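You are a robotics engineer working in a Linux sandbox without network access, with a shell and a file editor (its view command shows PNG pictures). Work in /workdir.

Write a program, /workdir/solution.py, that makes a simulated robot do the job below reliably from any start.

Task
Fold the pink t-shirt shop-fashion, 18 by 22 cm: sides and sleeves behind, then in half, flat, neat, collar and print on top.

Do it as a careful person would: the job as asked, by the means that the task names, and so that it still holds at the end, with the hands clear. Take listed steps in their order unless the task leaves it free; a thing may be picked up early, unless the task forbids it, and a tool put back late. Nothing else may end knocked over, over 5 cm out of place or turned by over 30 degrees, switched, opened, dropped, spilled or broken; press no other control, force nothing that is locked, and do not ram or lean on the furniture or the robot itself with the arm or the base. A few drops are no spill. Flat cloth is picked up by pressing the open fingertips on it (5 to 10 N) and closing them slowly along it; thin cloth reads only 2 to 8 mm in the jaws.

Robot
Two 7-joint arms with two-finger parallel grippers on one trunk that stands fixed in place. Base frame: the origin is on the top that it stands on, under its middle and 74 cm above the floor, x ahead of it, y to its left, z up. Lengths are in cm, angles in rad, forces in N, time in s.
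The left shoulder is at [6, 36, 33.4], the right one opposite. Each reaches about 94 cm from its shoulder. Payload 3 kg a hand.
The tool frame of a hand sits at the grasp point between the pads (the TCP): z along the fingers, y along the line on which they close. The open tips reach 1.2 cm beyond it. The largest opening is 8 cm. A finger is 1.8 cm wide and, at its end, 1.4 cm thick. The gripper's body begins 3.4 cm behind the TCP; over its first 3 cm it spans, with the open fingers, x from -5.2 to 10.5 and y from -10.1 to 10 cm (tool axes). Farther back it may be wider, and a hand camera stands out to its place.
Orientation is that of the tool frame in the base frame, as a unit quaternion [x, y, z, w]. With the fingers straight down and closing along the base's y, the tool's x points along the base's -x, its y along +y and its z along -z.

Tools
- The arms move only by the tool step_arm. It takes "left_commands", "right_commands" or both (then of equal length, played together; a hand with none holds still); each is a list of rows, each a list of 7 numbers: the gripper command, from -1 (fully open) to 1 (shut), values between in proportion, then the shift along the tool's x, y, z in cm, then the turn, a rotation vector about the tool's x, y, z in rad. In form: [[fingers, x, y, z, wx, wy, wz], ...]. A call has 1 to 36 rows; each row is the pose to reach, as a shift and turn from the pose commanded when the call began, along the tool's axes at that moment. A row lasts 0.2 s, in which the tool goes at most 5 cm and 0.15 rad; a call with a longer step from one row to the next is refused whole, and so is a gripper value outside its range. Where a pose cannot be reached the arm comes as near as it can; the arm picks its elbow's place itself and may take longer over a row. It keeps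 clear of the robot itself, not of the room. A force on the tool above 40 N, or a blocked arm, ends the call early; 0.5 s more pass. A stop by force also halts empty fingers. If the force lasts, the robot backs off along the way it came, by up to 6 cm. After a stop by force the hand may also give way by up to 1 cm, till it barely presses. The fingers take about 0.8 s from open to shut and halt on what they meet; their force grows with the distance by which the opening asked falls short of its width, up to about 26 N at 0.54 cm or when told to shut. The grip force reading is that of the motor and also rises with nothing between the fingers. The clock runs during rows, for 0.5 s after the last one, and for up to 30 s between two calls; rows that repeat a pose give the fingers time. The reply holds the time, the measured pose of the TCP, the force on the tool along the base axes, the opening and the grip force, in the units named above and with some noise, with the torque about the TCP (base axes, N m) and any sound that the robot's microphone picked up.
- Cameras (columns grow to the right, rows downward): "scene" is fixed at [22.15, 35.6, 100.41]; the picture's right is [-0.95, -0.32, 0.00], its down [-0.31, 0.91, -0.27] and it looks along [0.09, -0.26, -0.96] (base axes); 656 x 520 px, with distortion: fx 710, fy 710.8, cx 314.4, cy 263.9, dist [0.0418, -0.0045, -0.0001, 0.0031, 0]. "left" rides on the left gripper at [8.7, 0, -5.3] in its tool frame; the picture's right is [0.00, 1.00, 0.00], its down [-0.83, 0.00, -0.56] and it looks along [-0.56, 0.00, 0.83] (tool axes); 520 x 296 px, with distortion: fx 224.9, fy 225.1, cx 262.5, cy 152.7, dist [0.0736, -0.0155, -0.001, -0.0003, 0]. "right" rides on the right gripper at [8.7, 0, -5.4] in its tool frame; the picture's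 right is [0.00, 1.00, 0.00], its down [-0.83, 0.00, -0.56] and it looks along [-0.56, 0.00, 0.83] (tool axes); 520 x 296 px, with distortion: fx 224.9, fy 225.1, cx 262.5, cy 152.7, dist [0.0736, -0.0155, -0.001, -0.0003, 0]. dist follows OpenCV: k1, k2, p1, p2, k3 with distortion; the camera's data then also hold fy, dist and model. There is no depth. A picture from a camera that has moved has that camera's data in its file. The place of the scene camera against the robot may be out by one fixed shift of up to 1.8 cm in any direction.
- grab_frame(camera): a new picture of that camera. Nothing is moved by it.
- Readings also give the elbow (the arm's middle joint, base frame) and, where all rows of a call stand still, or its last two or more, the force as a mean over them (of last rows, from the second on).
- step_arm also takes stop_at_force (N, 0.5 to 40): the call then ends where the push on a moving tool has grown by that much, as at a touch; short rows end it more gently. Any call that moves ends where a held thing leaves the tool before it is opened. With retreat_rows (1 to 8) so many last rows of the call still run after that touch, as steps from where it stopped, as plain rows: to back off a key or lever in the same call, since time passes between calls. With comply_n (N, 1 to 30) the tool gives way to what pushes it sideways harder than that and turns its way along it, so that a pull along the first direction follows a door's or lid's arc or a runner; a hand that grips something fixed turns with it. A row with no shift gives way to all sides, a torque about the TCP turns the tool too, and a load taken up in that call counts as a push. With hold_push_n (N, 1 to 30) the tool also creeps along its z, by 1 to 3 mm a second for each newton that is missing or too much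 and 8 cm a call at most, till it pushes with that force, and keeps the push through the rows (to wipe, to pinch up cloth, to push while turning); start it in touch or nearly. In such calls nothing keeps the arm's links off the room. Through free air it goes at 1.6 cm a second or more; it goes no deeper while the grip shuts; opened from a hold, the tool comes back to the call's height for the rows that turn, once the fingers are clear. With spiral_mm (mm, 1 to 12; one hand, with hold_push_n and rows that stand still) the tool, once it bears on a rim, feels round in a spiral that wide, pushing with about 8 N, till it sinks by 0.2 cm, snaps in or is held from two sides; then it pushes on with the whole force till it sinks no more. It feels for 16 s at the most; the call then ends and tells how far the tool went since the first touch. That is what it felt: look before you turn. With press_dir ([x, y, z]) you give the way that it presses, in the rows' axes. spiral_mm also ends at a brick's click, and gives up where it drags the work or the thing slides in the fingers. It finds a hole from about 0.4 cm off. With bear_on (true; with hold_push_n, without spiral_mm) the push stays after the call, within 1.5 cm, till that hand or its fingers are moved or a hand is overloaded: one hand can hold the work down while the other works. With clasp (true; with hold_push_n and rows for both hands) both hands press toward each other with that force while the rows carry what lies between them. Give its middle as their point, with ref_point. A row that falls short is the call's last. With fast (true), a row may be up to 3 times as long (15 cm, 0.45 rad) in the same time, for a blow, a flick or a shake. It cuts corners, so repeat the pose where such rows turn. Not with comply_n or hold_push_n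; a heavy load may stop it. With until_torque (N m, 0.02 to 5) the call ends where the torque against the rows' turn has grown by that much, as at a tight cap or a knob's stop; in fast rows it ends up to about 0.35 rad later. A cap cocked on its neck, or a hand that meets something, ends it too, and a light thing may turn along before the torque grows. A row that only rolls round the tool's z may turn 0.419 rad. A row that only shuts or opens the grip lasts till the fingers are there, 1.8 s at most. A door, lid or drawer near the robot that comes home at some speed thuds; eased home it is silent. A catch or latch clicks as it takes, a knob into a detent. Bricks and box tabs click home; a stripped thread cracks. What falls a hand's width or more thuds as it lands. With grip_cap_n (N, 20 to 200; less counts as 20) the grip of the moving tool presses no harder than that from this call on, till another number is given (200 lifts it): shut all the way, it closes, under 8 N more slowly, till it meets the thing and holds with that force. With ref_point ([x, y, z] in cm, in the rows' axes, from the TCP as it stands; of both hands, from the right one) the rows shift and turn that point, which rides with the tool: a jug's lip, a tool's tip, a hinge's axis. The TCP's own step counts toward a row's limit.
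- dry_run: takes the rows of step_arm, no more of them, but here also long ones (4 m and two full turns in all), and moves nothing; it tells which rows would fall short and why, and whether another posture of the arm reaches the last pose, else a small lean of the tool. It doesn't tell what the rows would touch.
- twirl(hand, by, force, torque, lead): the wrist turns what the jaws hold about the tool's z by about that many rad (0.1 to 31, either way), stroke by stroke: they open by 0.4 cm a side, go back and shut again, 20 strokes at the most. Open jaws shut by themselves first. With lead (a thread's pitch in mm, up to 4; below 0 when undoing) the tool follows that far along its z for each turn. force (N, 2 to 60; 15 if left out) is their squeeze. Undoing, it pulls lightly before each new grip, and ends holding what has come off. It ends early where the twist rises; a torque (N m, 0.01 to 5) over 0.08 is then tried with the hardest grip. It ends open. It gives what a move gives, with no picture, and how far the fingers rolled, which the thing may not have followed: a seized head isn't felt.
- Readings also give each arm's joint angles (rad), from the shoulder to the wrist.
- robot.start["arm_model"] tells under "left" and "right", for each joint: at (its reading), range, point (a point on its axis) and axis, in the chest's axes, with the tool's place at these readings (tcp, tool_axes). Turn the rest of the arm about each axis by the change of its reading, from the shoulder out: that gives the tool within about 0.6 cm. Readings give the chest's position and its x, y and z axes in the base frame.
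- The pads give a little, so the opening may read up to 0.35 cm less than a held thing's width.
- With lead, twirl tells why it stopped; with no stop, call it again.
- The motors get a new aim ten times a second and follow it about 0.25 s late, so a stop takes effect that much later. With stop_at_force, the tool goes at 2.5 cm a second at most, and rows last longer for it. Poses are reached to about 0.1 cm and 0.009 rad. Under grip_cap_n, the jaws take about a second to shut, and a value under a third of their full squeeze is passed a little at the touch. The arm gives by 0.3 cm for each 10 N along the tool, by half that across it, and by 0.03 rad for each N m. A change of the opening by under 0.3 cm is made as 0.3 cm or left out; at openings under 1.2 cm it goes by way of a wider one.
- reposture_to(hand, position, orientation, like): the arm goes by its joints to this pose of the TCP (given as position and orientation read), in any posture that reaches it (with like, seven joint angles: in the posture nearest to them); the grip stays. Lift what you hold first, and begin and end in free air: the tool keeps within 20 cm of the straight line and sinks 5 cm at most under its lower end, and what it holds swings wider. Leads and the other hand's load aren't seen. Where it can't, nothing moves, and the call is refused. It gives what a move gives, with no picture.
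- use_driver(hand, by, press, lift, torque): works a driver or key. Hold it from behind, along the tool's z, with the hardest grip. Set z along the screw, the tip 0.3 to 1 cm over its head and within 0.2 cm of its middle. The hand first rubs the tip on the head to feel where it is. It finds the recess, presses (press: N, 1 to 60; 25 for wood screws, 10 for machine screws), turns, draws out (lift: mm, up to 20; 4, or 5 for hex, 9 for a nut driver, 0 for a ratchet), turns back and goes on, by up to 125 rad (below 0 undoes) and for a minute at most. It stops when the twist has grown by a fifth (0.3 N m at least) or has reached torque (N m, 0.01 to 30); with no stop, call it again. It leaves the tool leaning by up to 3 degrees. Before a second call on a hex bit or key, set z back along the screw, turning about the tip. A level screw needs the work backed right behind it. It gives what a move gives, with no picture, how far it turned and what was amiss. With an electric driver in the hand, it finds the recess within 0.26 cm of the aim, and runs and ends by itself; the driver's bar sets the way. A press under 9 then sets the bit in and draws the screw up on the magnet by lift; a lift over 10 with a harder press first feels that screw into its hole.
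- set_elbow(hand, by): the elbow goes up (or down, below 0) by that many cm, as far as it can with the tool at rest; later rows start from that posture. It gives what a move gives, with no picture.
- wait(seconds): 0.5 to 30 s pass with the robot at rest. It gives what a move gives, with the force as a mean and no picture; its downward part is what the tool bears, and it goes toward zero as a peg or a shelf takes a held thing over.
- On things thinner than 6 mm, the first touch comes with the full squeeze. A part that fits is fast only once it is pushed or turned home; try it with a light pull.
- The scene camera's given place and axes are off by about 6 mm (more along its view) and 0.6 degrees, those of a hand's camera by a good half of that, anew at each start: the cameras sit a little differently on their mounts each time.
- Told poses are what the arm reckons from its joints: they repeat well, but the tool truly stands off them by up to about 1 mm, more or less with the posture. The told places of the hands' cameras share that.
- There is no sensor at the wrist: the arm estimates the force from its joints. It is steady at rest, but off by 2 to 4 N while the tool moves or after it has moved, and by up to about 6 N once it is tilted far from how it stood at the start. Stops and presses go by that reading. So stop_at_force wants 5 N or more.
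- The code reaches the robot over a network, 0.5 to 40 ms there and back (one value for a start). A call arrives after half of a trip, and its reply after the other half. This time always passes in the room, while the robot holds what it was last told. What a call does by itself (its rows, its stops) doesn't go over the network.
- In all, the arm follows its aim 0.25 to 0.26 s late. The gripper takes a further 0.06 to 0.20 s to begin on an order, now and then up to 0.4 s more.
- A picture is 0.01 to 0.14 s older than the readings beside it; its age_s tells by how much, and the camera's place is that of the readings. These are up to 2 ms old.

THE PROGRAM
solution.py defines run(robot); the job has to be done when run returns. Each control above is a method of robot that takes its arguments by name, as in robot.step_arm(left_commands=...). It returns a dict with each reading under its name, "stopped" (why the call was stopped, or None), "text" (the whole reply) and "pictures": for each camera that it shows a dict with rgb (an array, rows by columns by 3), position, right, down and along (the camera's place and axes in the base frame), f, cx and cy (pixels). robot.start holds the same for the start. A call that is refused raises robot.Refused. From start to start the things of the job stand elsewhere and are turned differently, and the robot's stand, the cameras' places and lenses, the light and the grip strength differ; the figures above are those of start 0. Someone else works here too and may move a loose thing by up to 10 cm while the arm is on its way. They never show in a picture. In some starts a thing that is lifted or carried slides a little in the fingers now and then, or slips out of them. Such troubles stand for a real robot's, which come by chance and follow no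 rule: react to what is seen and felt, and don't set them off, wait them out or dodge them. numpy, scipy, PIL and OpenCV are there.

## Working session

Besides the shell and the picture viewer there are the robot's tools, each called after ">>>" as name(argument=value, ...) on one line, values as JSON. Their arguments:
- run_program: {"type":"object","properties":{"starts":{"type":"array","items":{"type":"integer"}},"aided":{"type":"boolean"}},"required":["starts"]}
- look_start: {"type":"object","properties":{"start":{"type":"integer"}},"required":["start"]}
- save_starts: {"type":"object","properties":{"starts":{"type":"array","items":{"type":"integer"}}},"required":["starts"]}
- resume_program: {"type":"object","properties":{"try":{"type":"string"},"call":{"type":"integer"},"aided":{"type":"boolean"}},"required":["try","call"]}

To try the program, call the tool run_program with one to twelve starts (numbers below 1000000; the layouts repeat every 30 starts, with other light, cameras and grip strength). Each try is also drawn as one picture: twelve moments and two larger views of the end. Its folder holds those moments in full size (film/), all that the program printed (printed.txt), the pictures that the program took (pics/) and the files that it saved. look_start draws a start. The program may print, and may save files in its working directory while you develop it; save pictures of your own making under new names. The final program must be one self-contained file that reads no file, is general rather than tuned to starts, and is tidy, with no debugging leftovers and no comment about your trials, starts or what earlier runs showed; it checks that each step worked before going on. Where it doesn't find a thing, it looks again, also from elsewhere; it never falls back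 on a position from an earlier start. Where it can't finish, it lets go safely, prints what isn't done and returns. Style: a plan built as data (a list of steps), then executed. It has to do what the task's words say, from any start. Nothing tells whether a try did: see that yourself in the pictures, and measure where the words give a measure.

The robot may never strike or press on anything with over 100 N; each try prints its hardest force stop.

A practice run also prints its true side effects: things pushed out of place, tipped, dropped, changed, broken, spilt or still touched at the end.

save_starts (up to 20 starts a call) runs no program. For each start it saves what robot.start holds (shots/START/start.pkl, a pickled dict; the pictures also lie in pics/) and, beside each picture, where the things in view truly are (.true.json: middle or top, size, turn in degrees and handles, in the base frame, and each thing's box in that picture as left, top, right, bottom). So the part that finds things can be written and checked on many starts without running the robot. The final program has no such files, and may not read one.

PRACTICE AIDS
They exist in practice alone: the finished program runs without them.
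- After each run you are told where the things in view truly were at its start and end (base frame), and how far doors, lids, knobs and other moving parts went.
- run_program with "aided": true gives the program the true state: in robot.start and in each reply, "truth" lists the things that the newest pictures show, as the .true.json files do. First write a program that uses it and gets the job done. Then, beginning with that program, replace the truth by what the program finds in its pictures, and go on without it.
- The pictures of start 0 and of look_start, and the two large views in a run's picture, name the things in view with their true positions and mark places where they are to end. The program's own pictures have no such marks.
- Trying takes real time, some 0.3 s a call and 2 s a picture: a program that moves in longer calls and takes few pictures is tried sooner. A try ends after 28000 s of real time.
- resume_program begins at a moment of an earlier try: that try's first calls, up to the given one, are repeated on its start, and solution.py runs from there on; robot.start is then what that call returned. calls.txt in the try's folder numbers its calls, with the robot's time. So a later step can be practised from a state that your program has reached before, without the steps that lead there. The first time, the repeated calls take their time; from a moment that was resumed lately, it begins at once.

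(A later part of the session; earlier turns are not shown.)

```bash
cd /workdir; ls; ls dev dev/src; wc -l dev/src/*; cat dev/src/a_head.py dev/src/b_rig.py
```

```text
dev
pics
runs
shots
solution.py
start0
dev:
e.py
ed.py
elb.py
ends.py
fake.py
geo.py
kin.py
lg.sh
lib0.py
load.py
log.txt
mk.sh
mont.py
s2.py
s3.py
sd.py
sheet.py
sheet0.png
sheet12.png
sheet18.png
sheet24.png
sheet6.png
sides.py
sm.sh
spr.py
src
src_009
src_013
src_014
src_015
sv.py
t1.py
t2.py
t3.py
t4.py
t5.py
t6.py
t7.py
tf.py
tops.py
v.png
v2.png
vis0.py
zoom.py
zt.py
zz_exp_010.py
zz_exp_015.py

dev/src:
a_head.py
b_rig.py
c_shape.py
d_vision.py
e_skills.py
f_plan.py
z_dev.py
zz_exp.py
   41 dev/src/a_head.py
  144 dev/src/b_rig.py
   87 dev/src/c_shape.py
  176 dev/src/d_vision.py
  348 dev/src/e_skills.py
   54 dev/src/f_plan.py
  105 dev/src/z_dev.py
   26 dev/src/zz_exp.py
  981 total
"""Spread out a crumpled pink t-shirt and fold it shop-fashion with two arms.

Lengths are in cm and angles in degrees unless a name says otherwise.
"""
from collections import Counter
from contextlib import suppress
from dataclasses import dataclass, replace
from itertools import cycle, product
from typing import Callable

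import cv2
import numpy as np
from scipy.spatial import cKDTree
from scipy.spatial.transform import Rotation

HANDS = ("left", "right")
SIDE = {"left": 1, "right": -1}
OTHER = {"left": "right", "right": "left"}
BASE = {"left": np.array([6.0, 36.0]), "right": np.array([6.0, -36.0])}
CAMERA_IN_TOOL = np.array([8.7, 0.0, -5.3])
CAMERA_LEAN = 34.2
OPEN, SHUT = 8.0, 0.0

FOLDED_WIDTH, FOLDED_LENGTH = 18.0, 22.0


class Trouble(Exception):
    """A step did not work out; the shirt has to be looked at anew."""


def unit(v):
    return np.asarray(v, float) / (np.linalg.norm(v) + 1e-9)


def heading(v):
    return np.degrees(np.arctan2(v[1], v[0]))


def direction(degrees):
    return np.array([np.cos(np.radians(degrees)), np.sin(np.radians(degrees))])



# ---------------------------------------------------------------- moving the hands

def tool_axes(yaw, pitch, roll=0.0):
    """Fingers down and closing along y, turned by yaw, tipped to the left by roll and forward by pitch."""
    return Rotation.from_euler("ZXY", [yaw, roll, -pitch], degrees=True).as_matrix() @ np.diag([-1.0, 1.0, -1.0])


def aim(at=None, yaw=None, pitch=None, jaws=None, roll=0.0):
    """A hand's aim: x, y, z, yaw, pitch, roll and opening. What is left out stays as it is."""
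    return np.array([*((None,) * 3 if at is None else at), yaw, pitch, None if pitch is None else roll, jaws], float)


def camera_aim(at, yaw, tilt):
    """The aim that puts a hand's camera at a place, its view tilted up from straight down."""
    pitch = tilt - CAMERA_LEAN
    return aim(np.array(at) - tool_axes(yaw, pitch) @ CAMERA_IN_TOOL, yaw, pitch, OPEN)


class Rig:
    """The two arms, moved along straight legs between aims."""

    ROW_CM, ROW_DEG, CALL_ROWS = 4.5, 7.0, 36

    def __init__(self, robot):
        self.robot, self.reading = robot, robot.start
        self.jaws = {h: self.opening(h) if self.opening(h) > 1.2 else SHUT for h in HANDS}
        self.yaw = {h: 0.0 for h in HANDS}

    def at(self, hand):
        return np.array(self.reading[hand + "_position"], float)

    def axes(self, hand):
        return Rotation.from_quat(self.reading[hand + "_orientation"]).as_matrix()

    def opening(self, hand):
        return self.reading[hand + "_opening"]

    def holds(self, hand, least=0.03):
        return self.jaws[hand] == SHUT and self.opening(hand) > least

    def pose(self, hand):
        axes = self.axes(hand)
        yaw = self.yaw[hand] + (heading(axes[:, 1]) - 90 - self.yaw[hand] + 180) % 360 - 180
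        pitch = heading((-axes[:2, 0] @ direction(yaw), axes[:2, 2] @ direction(yaw)))
        return aim(self.at(hand), yaw, pitch, self.jaws[hand], np.degrees(np.arcsin(axes[2, 1])))

    def trace(self, legs):
        """Each hand's pose for every row. A leg may also give its speed (cm a row) or its rows."""
        paths = {h: [self.pose(h)] for h in HANDS if any(h in leg for leg in legs)}
        for leg in legs:
            ways = {h: np.nan_to_num(leg.get(h, aim()) - path[-1]) for h, path in paths.items()}
            rows = max(max(np.linalg.norm(way[:3]) / leg.get("speed", self.ROW_CM),
                           np.linalg.norm(way[3:6]) / self.ROW_DEG) for way in ways.values())
            if leg.get("ease"):
                shares = (1 - np.cos(np.linspace(0, np.pi, int(rows * np.pi / 2) + 2)[1:])) / 2
            else:
                shares = np.linspace(0, 1, max(int(np.ceil(rows)), leg.get("rows", 1)) + 1)[1:]
            for h, path in paths.items():
                path.extend(path[-1] + shares[:, None] * ways[h])
        return {h: path[1:] for h, path in paths.items()}

    def commands(self, hand, poses):
        at, axes = self.at(hand), self.axes(hand)
        return [[float(v) for v in (np.clip(1 - p[6] / 4, -1, 1), *axes.T @ (p[:3] - at),
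                                    *Rotation.from_matrix(axes.T @ tool_axes(*p[3:6])).as_rotvec())]
                for p in poses]

    def move(self, *legs, **options):
        """Play the legs; any stop is trouble."""
        paths = self.trace(legs)
        for first in range(0, max(map(len, paths.values())), self.CALL_ROWS):
            part = {h: path[first:first + self.CALL_ROWS] for h, path in paths.items()}
            rows = {h + "_commands": self.commands(h, poses) for h, poses in part.items()}
            try:
                self.reading = self.robot.step_arm(**rows, **options)
            except self.robot.Refused as why:
                raise Trouble(f"a move was refused: {why}")
            for h, poses in part.items():
                self.yaw[h], self.jaws[h] = poses[-1][3], round(poses[-1][6], 2)
            if self.reading["stopped"]:
                raise Trouble(str(self.reading["stopped"]))

    def can(self, *legs):
        """Whether the arms could play the legs."""
        paths = self.trace(legs)
        step = len(next(iter(paths.values()))) // self.CALL_ROWS + 1
        rows = {h + "_commands": self.commands(h, path[::-step][::-1]) for h, path in paths.items()}
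        try:
            return "fall short" not in self.robot.dry_run(**rows)["text"]
        except self.robot.Refused:
            return False

    def reach(self, *legs):
        """Play the legs and make sure that the hands have arrived."""
        ends = {h: path[-1][:3] for h, path in self.trace(legs).items()}
        self.move(*legs)
        if any(np.linalg.norm(self.at(h) - end) > 1.0 for h, end in ends.items()):
            raise Trouble("a hand fell short of its aim")

    def straighten(self, hand, pose, like):
        """Go to a pose by the joints if the arm is stuck short of it or its elbow has swung aside."""
        if np.linalg.norm(self.at(hand) - pose[:3]) > 1.0 or abs(self.reading[hand + "_joint angles"][2]) > 0.45:
            turn = Rotation.from_matrix(tool_axes(*pose[3:6])).as_quat()
            with suppress(self.robot.Refused):
                self.reading = self.robot.reposture_to(hand=hand, position=pose[:3].tolist(),
                                                       orientation=turn.tolist(), like=like)
                self.yaw[hand] = pose[3]

    def picture(self, hand):
        return {**self.robot.grab_frame(camera=hand)["pictures"][hand], "open": self.jaws[hand] == OPEN}


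# Outermost points of a hand and its camera, and the middle of its wrist, in the tool frame.
HAND_HULL = np.array([(x, side * y, z) for x, y in ((4, 10.1), (-4, 10.1), (-5.2, 5), (10.5, 4.5))
                      for side in (1, -1) for z in (-3.4, -9)])
WRIST_IN_TOOL = np.array([0.0, 0.0, -21.0])


def wrist_of(pose):
    return (pose[:3] + tool_axes(*pose[3:6]) @ WRIST_IN_TOOL)[:2]


def cramp(hand, pose, wall):
    """By how much a hand low over the table lacks room: at the wall, at the robot, or in its own reach."""
    hull, wrist = (HAND_HULL @ tool_axes(*pose[3:6]).T + pose[:3])[:, :2], wrist_of(pose)
    to_bases = min(np.linalg.norm(hull - base, axis=1).min() for base in BASE.values())
    reach = np.linalg.norm(wrist - BASE[hand])
    return max(0, hull[:, 0].max() + 1 - wall, wrist[0] + 8 - wall, 10.5 - to_bases,
               9.5 - np.linalg.norm(hull, axis=1).min(), 5 - hull[:, 0].min(), 28 - reach, (41 - reach) / 15, reach - 76)


def backed_off(hand, pose, distance):
    """The aim a distance back from a pose; near its own base the hand leans away from the robot."""
    lean = np.clip(4 * (36 - np.linalg.norm(wrist_of(pose) - BASE[hand])), 0, 22)
    cos, sin = direction(pose[3])
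    leaned = pose + (0, 0, 0, 0, -lean * cos, lean * sin, 0)
    return leaned - distance * np.r_[tool_axes(*leaned[3:6])[:, 2], 0, 0, 0, 0]


def own_side(hand, pose):
    """The aim high over a hand's own half of the table from which it goes to a pose, or leaves it."""
    return aim((max(pose[0], 33), SIDE[hand] * max(SIDE[hand] * pose[1], 15), max(pose[2], 30)), *pose[3:5], OPEN, pose[5])
```

```bash
cd /workdir; cat dev/src/e_skills.py
```

```text
# ---------------------------------------------------------------- handling the shirt

PINCH_JAWS = 3.8
HANG_X = 45.0
LOOK_POSTURE = {h: [-0.55 * SIDE[h], -0.3, 0.0, 1.9, 0.0, 1.85, -0.5 * SIDE[h]] for h in HANDS}
P = dict(u=15, lay_bite=2.6, steep=0, bite=3.0, half_bite=3.4, scoop=5, lean=35, line=8.6, Y=12, vyaw=75, cyaw=60)


@dataclass
class Grip:
    """A pinch: the inner finger is set on the cloth and stays there, the outer one sweeps up to it."""
    middle: np.ndarray
    outward: np.ndarray
    yaw: float
    pitch: float = 0.0
    scoop: float = 0.0

    @classmethod
    def at_edge(cls, edge, outward, bite, yaw, scoop=0.0):
        """A pinch square to an edge, with whichever of its two yaws is nearer to the given one."""
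        return cls(edge + (PINCH_JAWS / 2 - bite) * outward, outward, yaw + (heading(outward) - yaw) % 180 - 90, 0, scoop)

    @property
    def point(self):
        return self.middle - PINCH_JAWS / 2 * self.outward

    def roll(self, degrees):
        """The roll that lowers the outer finger by an angle."""
        return -degrees * np.sign(self.outward @ direction(self.yaw + 90))

    def pose(self, height, jaws=OPEN):
        return aim((*self.middle, height), self.yaw, self.pitch, jaws, self.roll(self.scoop))

    def stances(self, hand, wall):
        """This pinch with the hand turned and tipped in the ways that leave it room, the best first."""
        rated = []
        for turn, pitch in product(range(-90, 91, 10), (15, 8, 0, -10, -20, -30)):
            grip = replace(self, outward=direction(heading(self.outward) + turn), yaw=self.yaw + turn, pitch=pitch)
            rated.append((abs(turn) / 30 + abs(pitch) / 25 + 3 * cramp(hand, grip.pose(1.5), wall), grip))
        return [grip for _, grip in sorted(rated, key=lambda pair: pair[0])[:6]]


class Folder:
    """The robot at its table, with what it last saw there."""

    def __init__(self, robot):
        self.rig = Rig(robot)
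        self.tables, self.wall, self.pictures, self.view = {}, None, {}, None
        self.ways_in = cycle((-60, 60, 0, -110))

    # ---- looking

    def look(self):
        """Look down on the table with both hands; look to the sides too if the shirt isn't there."""
        rig = self.rig
        for y in (0, 18, -18):
            poses = {h: camera_aim((35, y + 14.5 * SIDE[h], 57), 0, 11) for h in HANDS}
            rig.move({h: aim((None, None, max(rig.at(h)[2], 20))) for h in HANDS},
                     {h: own_side(h, rig.pose(h)) for h in HANDS}, poses)
            for hand in HANDS:
                rig.straighten(hand, poses[hand], LOOK_POSTURE[hand])
            rig.reach(poses)
            pictures = self.pictures = {h: rig.picture(h) for h in HANDS}
            if self.wall is None:
                self.tables = {h: table_tint(pictures[h]) for h in HANDS}
                self.wall = min(wall_in(pictures[h], self.tables[h]) for h in HANDS)
            self.view = View(pictures, self.tables)
            if self.view.area > 120:
                return
        raise Trouble("the shirt is not to be seen")

    def close_view(self, hand):
        return View({hand: self.rig.picture(hand)}, self.tables)

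    # ---- taking hold and letting go

    def approach(self, wanted, height, square):
        """Bring the hands over the grips, in the best stances that the arms can take; returns these."""
        for stances in zip(*([grip] if square else grip.stances(h, self.wall) for h, grip in wanted.items())):
            grips = dict(zip(wanted, stances))
            above, near = ({h: backed_off(h, g.pose(height), d) for h, g in grips.items()} for d in (20, 11))
            legs = [{h: own_side(h, pose) for h, pose in above.items()}, above, near]
            if self.rig.can(*legs, {h: g.pose(height) for h, g in grips.items()}):
                self.rig.reach(*legs)
                return grips
        raise Trouble("the arms cannot get at the shirt")

    def pinch(self, wanted, height=2.2, square=False):
        """Pinch the cloth up from the table, after a close look at each place; returns the grips taken."""
        rig, grips = self.rig, self.approach(wanted, height, square)
        for h, grip in grips.items():
            shift = self.view.shift_to(self.close_view(h), grip.middle)
            if shift is None:
                raise Trouble("the shirt does not lie where it was seen")
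            grip.middle = grip.middle + shift
        rig.reach({h: g.pose(height + 1.5, PINCH_JAWS) for h, g in grips.items()},
                  {h: g.pose(height, PINCH_JAWS) for h, g in grips.items()})
        self.press(grips)
        closed = {h: aim((*g.point, None), jaws=SHUT) for h, g in grips.items()}
        try:
            rig.move({h: aim((*g.point + 0.7 * g.outward, None), jaws=1.4) for h, g in grips.items()} | {"rows": 4},
                     closed, closed, hold_push_n=7)
        except Trouble:
            rig.move({h: aim((None, None, rig.at(h)[2] + 0.2), jaws=SHUT) for h in grips} | {"rows": 4})
        self.check_hold(*grips)
        return grips

    def press(self, hands):
        """Sink until the fingertips bear on the cloth."""
        for _ in range(5):
            before = {h: self.rig.at(h)[2] for h in hands}
            self.rig.move({h: aim() for h in hands} | {"rows": 5}, hold_push_n=8)
            if all(self.rig.at(h)[2] < 1.62 or self.rig.at(h)[2] > before[h] - 0.15 for h in hands):
                return

    def check_hold(self, *hands):
        for hand in hands:
            if not self.rig.holds(hand):
                raise Trouble(f"the {hand} hand has no cloth")

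    def release(self, hands=HANDS, wipe=(0, 0)):
        """Open, wipe the edge that was held out flat, and rise."""
        rig = self.rig
        ends = {h: np.r_[rig.pose(h)[:6], 3.5] + (*wipe, 0, 0, 0, 0, 0) for h in hands}
        upright = {h: end * (1, 1, 1, 1, 1, 0, 1) for h, end in ends.items()}
        rig.move({h: aim(jaws=3.5) for h in hands}, ends | {"speed": 1.2},
                 {h: end + (0, 0, 4, 0, 0, 0, 0) for h, end in ends.items()} | {"speed": 2},
                 {h: backed_off(h, end, 18) for h, end in upright.items()})

    def let_go(self):
        """Put down whatever is held, in the middle of the table, and raise the hands."""
        rig = self.rig
        holders = [h for h in HANDS if rig.holds(h) and rig.at(h)[2] > 20]
        idle = [h for h in HANDS if h not in holders]
        if idle:
            rig.move({h: aim(jaws=OPEN) for h in idle},
                     {h: aim((None, None, max(rig.at(h)[2], 30))) for h in idle},
                     {h: aim((48, 32 * SIDE[h], 36), 0, 0) for h in idle})
        if holders:
            rig.move({h: aim((46, 14 * SIDE[h] * (len(holders) - 1), 42), 0, 0) for h in holders},
                     {h: aim((32, None, 8)) for h in holders})
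            self.release(holders)

    # ---- untangling

    def first_hold(self):
        """A hand, and a place on the rim with its outward way; a shoulder that brings the shirt face down, if one shows."""
        yoke = self.yoke()
        if yoke:
            hand, edge = max(zip(HANDS, self.shoulders(yoke, 13)[::1 if self.turns_face_down(yoke) else -1]),
                             key=lambda hold: SIDE[hold[0]] * hold[1][1])
            return hand, edge, yoke.way((0, -1))
        hand = "left" if self.view.middle[1] > 0 else "right"
        outward = direction(heading(self.view.middle - BASE[hand]) + next(self.ways_in) * SIDE[hand])
        return hand, self.view.outermost(outward), outward

    def lift_heap(self):
        """Pinch the shirt at its rim, where front and back come up together; returns the hand that has it."""
        rig, (hand, edge, outward) = self.rig, self.first_hold()
        other = OTHER[hand]
        rig.move({other: aim((48, 32 * SIDE[other], 36), 20 * SIDE[hand], 10)})
        self.pinch({hand: Grip.at_edge(edge, outward, 3.2, heading(edge - BASE[hand]), P['scoop'])}, height=2.8)
        rig.move({hand: backed_off(hand, rig.pose(hand), 12)},
                 {hand: aim((HANG_X, P['Y'] * SIDE[hand], 38), -30 * SIDE[hand], 10)},
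                 {hand: self.hanging_aim(hand, 67), "ease": True})
        self.check_hold(hand)
        return hand

    @staticmethod
    def hanging_aim(hand, height):
        return aim((HANG_X, P['Y'] * SIDE[hand], height), -40 * SIDE[hand], 45)

    def lowest_corner(self, hand):
        """The lowest corner of the shirt that the other hand holds up, from two pictures."""
        rig, plumb, yaw = self.rig, self.rig.at(OTHER[hand]), -P['vyaw'] * SIDE[hand]
        origins, rays = [], []
        for aside, z, rest in ((7, 35, 8), (-5, 27, 0)):
            place = plumb[:2] - 29 * direction(yaw) + aside * SIDE[hand] * direction(yaw + 90)
            pose = {hand: camera_aim((*place, z), yaw, 90)}
            rig.move(pose, pose | {"rows": rest})
            picture = rig.picture(hand)
            origins.append(np.array(picture["position"]))
            rays.append(low_tips(picture, self.tables[hand]))
        crossings = [crossing(origins, (a, b)) for a in rays[0] for b in rays[1] if b[2] < rays[1][0][2] + 0.03]
        corners = [(p[2] + 2 * gap, p) for p, gap in crossings
                   if gap < 1.3 and np.linalg.norm((p - plumb)[:2]) < 12 and 12 < p[2] < plumb[2] - 18]
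        return min(corners, key=lambda c: c[0])[1] if corners else None

    def catch_lowest_corner(self, hand, single):
        """Take the hanging shirt's lowest corner; the holder turns it if it is not found or missed."""
        rig, holder, side = self.rig, OTHER[hand], SIDE[hand]
        yaw = -P['cyaw'] * side
        ahead = np.r_[direction(yaw), 0]
        for turn, thickest in ((40, 0.33), (-80, 0.33), (60, 0.45), (-40, 0.45), (0, 1.0)):
            corner = self.lowest_corner(hand)
            self.check_hold(holder)
            if corner is not None and corner[2] < 22 and rig.at(holder)[2] < 72:
                rig.move({holder: aim((None, None, 75)), "ease": True})
                continue
            if corner is not None and corner[2] > 18:
                grip = corner + 0.4 * ahead + (0, 0, 1.8)
                away = aim(grip - 9 * ahead, yaw, 85, 6.5)
                rig.move({hand: away}, {hand: aim(grip), "speed": 3}, {hand: aim(jaws=SHUT)}, {hand: aim()})
                if rig.holds(hand, 0.1) and not (single and rig.holds(hand, thickest)):
                    return
                rig.move({hand: aim(jaws=OPEN)}, {hand: away})
            rig.move({holder: aim(yaw=rig.yaw[holder] + turn * side), "ease": True})
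        raise Trouble("the hanging shirt's corner could not be caught")

    def hand_over(self, hand):
        """The other hand lets go, and this one holds the shirt up."""
        rig, other, side = self.rig, OTHER[hand], SIDE[hand]
        rig.move({hand: aim((HANG_X, 13 * side, 54), -50 * side, 50),
                  other: aim((HANG_X, -13 * side, 60), 50 * side, 20)})
        self.check_hold(hand)
        rig.move({other: aim(jaws=OPEN)},
                 {other: aim((48, -24 * side, 58), 50 * side, 20), hand: self.hanging_aim(hand, 66)},
                 {other: aim((48, -18 * side, 42), 60 * side, 40), hand: self.hanging_aim(hand, 75), "ease": True})
        self.check_hold(hand)

    def spread(self):
        """Pass the shirt from corner to corner till two far ones are held, then lay it out."""
        rig = self.rig
        hand = OTHER[self.lift_heap()]
        for catches in range(1, 5):
            self.catch_lowest_corner(hand, single=catches > 1)
            span = np.linalg.norm(rig.at("left") - rig.at("right"))
            if catches == 4 or catches > 1 and span > 42:
                break
            self.hand_over(hand)
            hand = OTHER[hand]
        far = min(self.wall - 9, 60)

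        def both(x, z, yaw, pitch):
            return {h: aim((x, SIDE[h] * (span + 3.5) / 2, z), -SIDE[h] * yaw, pitch) for h in HANDS}

        rig.move(both(far - 13, 44, 50, 30), both(far - 13, 39, 20, 20) | {"rows": 5})
        self.check_hold(*HANDS)
        rig.move(both(far, 39, 15, 20), both(far - 4, 31, 15, 15), both(far - 32, 2.8, 40, -28))
        self.release()

    # ---- laying flat

    def yoke(self):
        """The line of the shoulders, if it lies open."""
        if self.view.area > 600:
            fit = self.view.fit(*YOKES, collar_far=False)
            return fit if fit.error < 0.9 else None

    @staticmethod
    def shoulders(yoke, across):
        """The points on the shoulders' edges at a distance from the middle, first the one on the robot's left."""
        return sorted((yoke.edge((across * side, (across - mark("neck")[0]) / 2), (side, -2)) for side in (1, -1)),
                      key=heading, reverse=True)

    def turns_face_down(self, yoke):
        """Whether the print will face away from the robot once each hand has lifted the shoulder on its side."""
        left_is_left = heading(yoke.place(mark("seam", 1))) > heading(yoke.place(mark("seam", -1)))
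        return bool(left_is_left == (self.view.print_area() < 5))

    def lay_flat(self):
        """Lift the shirt by its shoulders and draw it down on its face, the collar away from the robot."""
        rig, yoke, bite = self.rig, self.yoke(), P['lay_bite']
        edges = self.shoulders(yoke, P['u'])
        ahead = heading(edges[0] - edges[1]) - 90
        grips = self.pinch({h: Grip.at_edge(edge, yoke.way((0, -1)), bite, ahead - 90 * SIDE[h], P['scoop'])
                            for h, edge in zip(HANDS, edges)})
        half = np.linalg.norm(grips["left"].point - grips["right"].point) / 2 + 0.4
        stub = (P['u'] - 5.4) / 2 + bite
        hanging, last = LENGTH - stub, min(self.wall - 7.3, 65) - stub
        first = max(last - hanging - 5, 14)

        def both(x, z, tip):
            return {h: aim((x, SIDE[h] * half, z), -90 * SIDE[h], 0, roll=SIDE[h] * tip) for h in HANDS}

        ready = both(first + 13, hanging + 6, -20)
        rig.move({h: backed_off(h, rig.pose(h), 7) for h in HANDS}, ready, ready | {"rows": 6})
        self.check_hold(*HANDS)
        landing = [both(last - 1.5, 10, 0), both(last - 2.5, 4, 0) | {"speed": 3}] if P['steep'] else []
        rig.move(both(first, hanging + 4, -35), *landing, both(last, 3, 0))
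        self.check_hold(*HANDS)
        self.release(wipe=(3, 0))

    # ---- folding

    def fold_side(self, outline, side):
        """Turn one side and its sleeve over onto the back."""
        rig, fit = self.rig, self.view.fit(outline)
        outward, far, near = fit.way((side, 0)), *HANDS[::side]
        edges = {far: fit.corner(mark("tip", side), (side, -0.25)) + fit.way((0, 0.5)) - 0.6 * outward,
                 near: fit.edge(mark("corner", side) - (0, 2.2), (side, 0))}
        grips = self.pinch({h: Grip.at_edge(edge, outward, P['bite'], 0, P['scoop']) for h, edge in edges.items()})
        radius = {h: (g.point - fit.place((0, 0))) @ outward - P['line'] - 0.4 for h, g in grips.items()}
        legs = []
        for share in np.linspace(0, 1, 11)[1:]:
            cos, sin = direction(180 * share)
            legs.append({h: aim((*g.point - radius[h] * (1 - cos) * outward,
                                 1.8 + share * (0.8 + radius[h] / 12) + 0.8 * radius[h] * sin)) for h, g in grips.items()})
        rig.move(*legs)
        self.check_hold(*HANDS)
        self.release(wipe=-2 * outward)

    def fold_in_half(self):
        """Take the strip by its shoulders and turn the collar's half over onto the hem's."""
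        rig, fit = self.rig, self.view.fit(STRIP)
        middle, down, left = fit.place((0, LENGTH / 2)), fit.way((0, 1)), fit.way((1, 0))
        lanes = {h: middle + 7 * SIDE[h] * left for h in HANDS}
        tops = {h: lane - self.view.reach(lane, -down, 0.8) * down for h, lane in lanes.items()}
        bite = max(P['half_bite'], max(top[0] for top in tops.values()) + 12.5 - self.wall)
        grips = self.pinch({h: Grip.at_edge(tops[h], -down, bite, heading(-down) - 90 * SIDE[h], P['scoop'])
                            for h in HANDS}, square=True)
        start = np.mean([g.point for g in grips.values()], axis=0)

        def both(centre, z, lean=0):
            return {h: aim((*g.point - start + centre, z), None, 0, roll=g.roll(-lean))
                    for h, g in grips.items()} | {"speed": 3}

        over = start + 13 * down
        lift = np.clip(34 - 0.7 * fit.place((0, LENGTH))[0], 19, 24)
        rig.move(both(start, lift), both(start + 6 * down, 18), both(over, 15))
        self.check_hold(*HANDS)
        close = View({h: rig.picture(h) for h in HANDS}, self.tables, 1.2)
        hem = over + close.reach(over, down, 6) * down
        hem = hem + (close.reach(hem - 4 * down, left, 2) - close.reach(hem - 4 * down, -left, 2)) / 2 * left
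        end = hem - (bite - 1.2) * down
        lean = np.clip(4 * (end[0] - 17), 0, P['lean'])
        rig.move(both(end - 3 * down, 9, lean / 2), both(end, 4.5, lean))
        self.check_hold(*HANDS)
        self.release(wipe=3 * down)

    # ---- judging what is seen

    def is_spread(self):
        yoke = self.yoke()
        return bool(yoke) and self.turns_face_down(yoke)

    def lies_like(self, outline, tolerance):
        """Whether the shirt lies on its face in that outline, the collar away from the robot."""
        fit = self.view.fit(outline)
        return fit.error < tolerance and fit.way((0, -1))[0] > 0.94 and self.view.print_area() < 5

    def is_folded(self):
        packet = View(self.pictures, self.tables, 2.0)
        width, length = packet.box()
        return (abs(width - FOLDED_WIDTH) < 2.5 and abs(length - FOLDED_LENGTH) < 2.5
                and packet.area > 0.85 * width * length and packet.print_area() > 15)
```

```bash
cd /workdir; cat dev/src/f_plan.py dev/src/z_dev.py dev/src/zz_exp.py; echo ------; cat dev/zz_exp_015.py
```

```text
# ---------------------------------------------------------------- the plan

@dataclass
class Step:
    name: str
    act: Callable
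    worked: Callable
    tries: int = 3


PLAN = [
    Step("spread the shirt out", Folder.spread, Folder.is_spread),
    Step("lay it flat on its face", Folder.lay_flat, lambda f: f.lies_like(WHOLE, 1.3)),
    Step("fold the left side behind", lambda f: f.fold_side(WHOLE, 1), lambda f: f.lies_like(ONE_SIDE_IN, 1.4)),
    Step("fold the right side behind", lambda f: f.fold_side(ONE_SIDE_IN, -1), lambda f: f.lies_like(STRIP, 1.2)),
    Step("fold it in half", Folder.fold_in_half, Folder.is_folded),
]
MOST_STEPS = 45


def attempt(folder, step=None):
    """Try a step, and end with empty hands and a new view of the shirt; False if there is none to be had."""
    troubled = False
    for _ in range(4):
        try:
            if troubled:
                folder.let_go()
            elif step:
                step.act(folder)
            folder.look()
            return True
        except Trouble as why:
            print(f"{step.name if step else 'look for the shirt'}: {why}")
            troubled = True
    return False


def run(robot):
    """Work through the plan; after each step, go on from the last one whose result is there to be seen."""
    folder, done, failures = Folder(robot), 0, Counter()
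    seen = attempt(folder)
    for _ in range(MOST_STEPS):
        if not seen or done == len(PLAN):
            break
        tried, step = done, PLAN[done]
        seen = attempt(folder, step)
        done = next((k + 1 for k in range(tried, -1, -1) if seen and PLAN[k].worked(folder)), 0)
        if done <= tried:
            failures[tried] += 1
            if failures[tried] % step.tries == 0:
                done = 0
    print("Not done: " + ", ".join(step.name for step in PLAN[done:]) if PLAN[done:] else "The shirt is folded.")


# ======== development hooks
import pickle, time, traceback
LOG = open('log.txt', 'a', buffering=1); T0 = time.time(); N = [0, 0]; TRUTH = [None]
_print = print
def log(*a): _print(*a, file=LOG)
def r1(x): return np.round(np.array(x, float), 1).tolist()
_move = Rig.move
def move(self, *legs, **o):
    import sys
    f = sys._getframe(1); name = f.f_code.co_name if f.f_code.co_name != 'reach' else f.f_back.f_code.co_name
    try: _move(self, *legs, **o)
    finally:
        l = self.reading
        log(f"[{name}] t={l['time_s']} real={time.time()-T0:.0f} {str(l['stopped'])[:90] if l['stopped'] else ''} {'REACH' if 'out of reach' in l['text'] else ''}",
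            *[f"| {h[0]} {r1(self.pose(h)[:6])} F{l[h+'_force']} o{l[h+'_opening']} g{l[h+'_grasp_force']} q{r1(l[h+'_joint angles'])} E{r1(l[h+'_elbow'])}" for h in HANDS])
        if 'out of reach' in l['text']: log('   ', *[x[:260] for x in l['text'].split('\n') if 'out of reach' in x])
Rig.move = move
LASTPIC = {}
def picture(self, hand):
    import sys
    r = self.robot.grab_frame(camera=hand); p = {**r['pictures'][hand], 'open': self.jaws[hand] == OPEN}; LASTPIC[hand] = p
    t = ([t for t in r.get('truth', []) if 'shirt' in t['name']] + [None])[0]; TRUTH[0] = t or TRUTH[0]
    f = sys._getframe(1); f = f.f_back if f.f_code.co_name.startswith('<') else f
    pickle.dump({hand: p, 'truth': t}, open(f'snap_{N[0]:03d}_{f.f_code.co_name}.pkl', 'wb')); N[0] += 1
    return p
Rig.picture = picture
def overlay(view, pics, fit=None, pts=()):
    acc, ws = 0, 1e-6
    for p in pics:
        rgb, shown = from_above(p, .5); w = (shown * np.exp(-np.sum((GRID - p['position'][:2]) ** 2, -1) / 12 ** 2) * 1e4 + shown * 1e-3)[..., None]
        acc = acc + w * rgb; ws = ws + w
    im = np.ascontiguousarray((acc / ws).astype(np.uint8))
    px = lambda p: tuple(np.round((np.array(p[:2]) - ORIGIN) * PER_CM).astype(int)[::-1].tolist())
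    for x in range(10, 80, 10):
        for y in range(-60, 70, 10): cv2.circle(im, px((x, y)), 1, (0, 0, 255), -1)
    if fit:
        for p in fit.place(fit.own[::2]): im[tuple(np.clip(px(p)[::-1], 0, np.array(im.shape[:2]) - 1))] = (0, 255, 0)
    for p in pts: cv2.circle(im, px(p), 2, (0, 255, 255), 1)
    return np.ascontiguousarray(im[::-1, ::-1])
def note(F, name):
    t = TRUTH[0]; V = F.view
    fits = [V.fit(*YOKES, collar_far=False), V.fit(WHOLE), V.fit(ONE_SIDE_IN), V.fit(STRIP)]; fit = min(fits[1:], key=lambda f: f.error)
    if fit.error > 2: fit = fits[0] if fits[0].error < 2 else None
    tb = t and r1(np.sort(cv2.minAreaRect(np.array(t['corners'], np.float32)[:, :2].copy())[1]))
    log('LOOK', name, 'area', round(V.area), 'box', r1(V.box()), 'print', round(V.print_area(), 1), 'wall', F.wall, 'fits', [round(float(f.error), 2) for f in fits],
        t and ('TRUE', tb, t['own_corners'], t['neck'], t['lies_open'], t['top_z']))
    im = overlay(F.view, LASTPIC.values(), fit, t['own_corners'] + [t['neck']] if t else ())
    cv2.putText(im, f"{name} {fit.error if fit else 0:.2f} A{F.view.area:.0f} z{t and t['top_z']}", (130, 14), 0, .45, (255, 255, 255), 1)
    cv2.imwrite(f'top_{N[1]:02d}_{name}.png', im[:, :, ::-1]); N[1] += 1
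_lc = Folder.lowest_corner
def lowest_corner(self, hand):
    c = _lc(self, hand); log('corner', c is not None and r1(c), TRUTH[0] and TRUTH[0]['own_corners']); return c
Folder.lowest_corner = lowest_corner
_sh = View.shift_to
def shift_to(self, later, p):
    s = _sh(self, later, p); log('shift', r1(p), s); return s
View.shift_to = shift_to
IDS = {(39, 56, 34, 56, 5, 35): 0, (46, 48, 36, 55, 9, 30): 1, (37, 45, 31, 55, 10, 36): 2, (45, 50, 34, 48, 0, 35): 3, (38, 48, 31, 56, 6, 34): 4, (42, 53, 36, 48, 3, 26): 5, (42, 54, 29, 54, 1, 27): 6, (40, 55, 34, 56, 10, 30): 7, (37, 46, 29, 54, 6, 29): 8, (46, 49, 32, 52, 0, 36): 9, (45, 52, 33, 55, 8, 36): 10, (44, 52, 36, 56, 5, 32): 11, (40, 56, 30, 53, 9, 26): 12, (43, 54, 35, 55, 2, 29): 13, (40, 44, 27, 61, 10, 27): 14, (41, 53, 29, 56, 7, 35): 15, (46, 49, 31, 55, 4, 33): 16, (40, 54, 29, 61, 10, 27): 17, (39, 53, 28, 59, 7, 26): 18, (34, 45, 32, 53, 9, 35): 19, (46, 49, 33, 54, 7, 33): 20, (38, 49, 31, 56, 5, 32): 21, (41, 48, 30, 54, 11, 27): 22, (45, 53, 35, 56, 7, 32): 23, (40, 53, 33, 55, 5, 27): 24, (32, 50, 32, 55, 8, 28): 25, (35, 42, 31, 48, 2, 26): 26, (44, 47, 36, 48, 3, 29): 27, (35, 42, 32, 65, 5, 29): 28, (46, 49, 32, 57, 1, 27): 29, (41, 43, 36, 56, 7, 33): 30, (43, 54, 30, 56, 9, 35): 31, (42, 48, 34, 56, 5, 34): 32, (39, 54, 28, 56, 6, 35): 33, (46, 52, 35, 58, 9, 33): 34, (38, 55, 25, 54, 5, 35): 35, (39, 49, 28, 49, 0, 34): 36, (44, 48, 36, 62, 8, 30): 37, (44, 51, 34, 49, 1, 31): 38, (41, 51, 36, 54, 1, 35): 39}
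def start_id(robot):
    p = np.r_[robot.start['left_position'], robot.start['right_position']]
    return IDS[min(IDS, key=lambda k: np.linalg.norm(p - k))]
_ch = Folder.check_hold
def check_hold(self, *hands):
    import sys
    name = sys._getframe(1).f_code.co_name
    if name in ('fold_side', 'fold_in_half', 'pinch'):
        for h in hands:
            r = self.rig.robot.grab_frame(camera=h); cv2.imwrite(f"hold_{self.rig.reading['time_s']:05.1f}_{name}_{h}.jpg", r['pictures'][h]['rgb'][:, :, ::-1])
    _ch(self, *hands)
Folder.check_hold = check_hold
_can = Rig.can
def can(self, *legs):
    ok = _can(self, *legs); log('can', ok, *[(h[0], r1(legs[-1][h][:5])) for h in legs[-1]]); return ok
Rig.can = can
NAMES = dict(zip([s.name for s in PLAN], ['spread', 'lay', 'side1', 'side2', 'half'])); HIST = []; CAP = [1e9]; KEEP = []
class Cap(Exception): pass
def portrait(F):
    m = F.view.middle; rig = F.rig; view, pictures = F.view, F.pictures
    rig.move({'right': aim((48, -30, 40), 0, 0), 'left': camera_aim((max(m[0], 34), m[1] + 17, 26), -90, 38)})
    cv2.imwrite(f'end_{N[1]:02d}.png', rig.picture('left')['rgb'][:, :, ::-1])
    rig.move({'left': aim((38, 22, 40), 0, 0)})
def print(*a):
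    log('TROUBLE' if ': ' in a[0] else 'SAY', *a)
    if ': ' in a[0]: HIST.append('!')
_attempt = attempt
def attempt(folder, step=None):
    KEEP[:] = [folder]; t = folder.rig.reading['time_s']
    if t > CAP[0] or step is PLAN[0] and t > CAP[0] - 110: raise Cap
    ok = _attempt(folder, step); name = NAMES[step.name] if step else 'start'
    if ok: note(folder, name)
    if step: HIST.append(name)
    if ok and name == 'half' and folder.view.area < 560:
        pv = View(folder.pictures, folder.tables, 2.0); log('PACKET', r1(pv.box()), round(pv.area / np.prod(pv.box()), 3), round(pv.print_area(), 1)); portrait(folder)
    return ok
_run = run
def run(robot):
    try:
        before(robot)
        try: _run(robot)
        except Cap: HIST.append('CAP')
        after(robot, KEEP[0])
    except Exception as e: log('CRASH', traceback.format_exc()); _print('CRASH', repr(e)[:80])
    _print(*HIST)


def run(robot):
    n = start_id(robot); P.update(Y=(9, 15)[n % 2], vyaw=(90, 75, 60)[n // 2 % 3], cyaw=(65, 50)[n // 6 % 2]); log('PARAMS', n, P)
    F = Folder(robot); rig = F.rig; F.look(); worst = {}
    m0 = Rig.move
    def mv(self, *legs, **o):
        import sys; name = sys._getframe(1).f_code.co_name
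        for leg in legs:
            m0(self, leg, **o)
            e = max(abs(self.reading[h + '_elbow'][1]) for h in HANDS); worst[name[:6]] = max(worst.get(name[:6], 0), round(e))
            if 'out of reach' in self.reading['text']: worst['R' + name[:6]] = 1
    Rig.move = mv; Rig.holds = lambda s, h, least=0: least < .2; Rig.picture = lambda s, h: F.pictures[h]
    offs = iter([(-6, 0, 28), (5, 5, 25), (0, -6, 33), (-5, -5, 24)]); lc = _lc
    def low(s, hand):
        lc(s, hand); o = next(offs); return np.r_[s.rig.at(OTHER[hand])[:2] + np.array(o[:2]) * (1, -SIDE[hand]), o[2]]
    Folder.lowest_corner = low
    try:
        rig.move({'right': aim((48, -32, 36), 20, 10)}); rig.move({'left': aim((HANG_X, P['Y'], 38), -30, 10)}, {'left': F.hanging_aim('left', 67)}); hand = 'right'
        for k in range(4):
            F.catch_lowest_corner(hand, False)
            if k == 1:
                for t in (40, -80, 40): rig.move({OTHER[hand]: aim(yaw=rig.yaw[OTHER[hand]] + t)})
            if k < 3: F.hand_over(hand); hand = OTHER[hand]
    except Trouble as e: worst['T'] = str(e)[:50]
    _print(P['Y'], P['vyaw'], P['cyaw'], worst)
------


def before(robot):
    n = start_id(robot); CAP[0] = 250
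    P.update(zip(('u', 'lay_bite'), ((15, 2.4), (14, 2.8), (16.5, 2.4))[n % 3]), steep=n // 3 % 2, half_bite=(3.0, 3.5)[n % 2]); log('PARAMS', n, P)
def after(robot, F):
    if start_id(robot) > 2: return
    rig = F.rig
    rig.move({'right': aim((F.wall - 16, -32, 30), 90, 0, 3.8)}, {'right': aim((F.wall - 12, -32, 6))})
    try: rig.move({'right': aim((F.wall - 2, -32, 6)), 'speed': .3}, stop_at_force=10)
    except Trouble as e: pass
    log('PROBE', F.wall, rig.at('right')); rig.move({'right': aim((F.wall - 16, -32, 25))})
```

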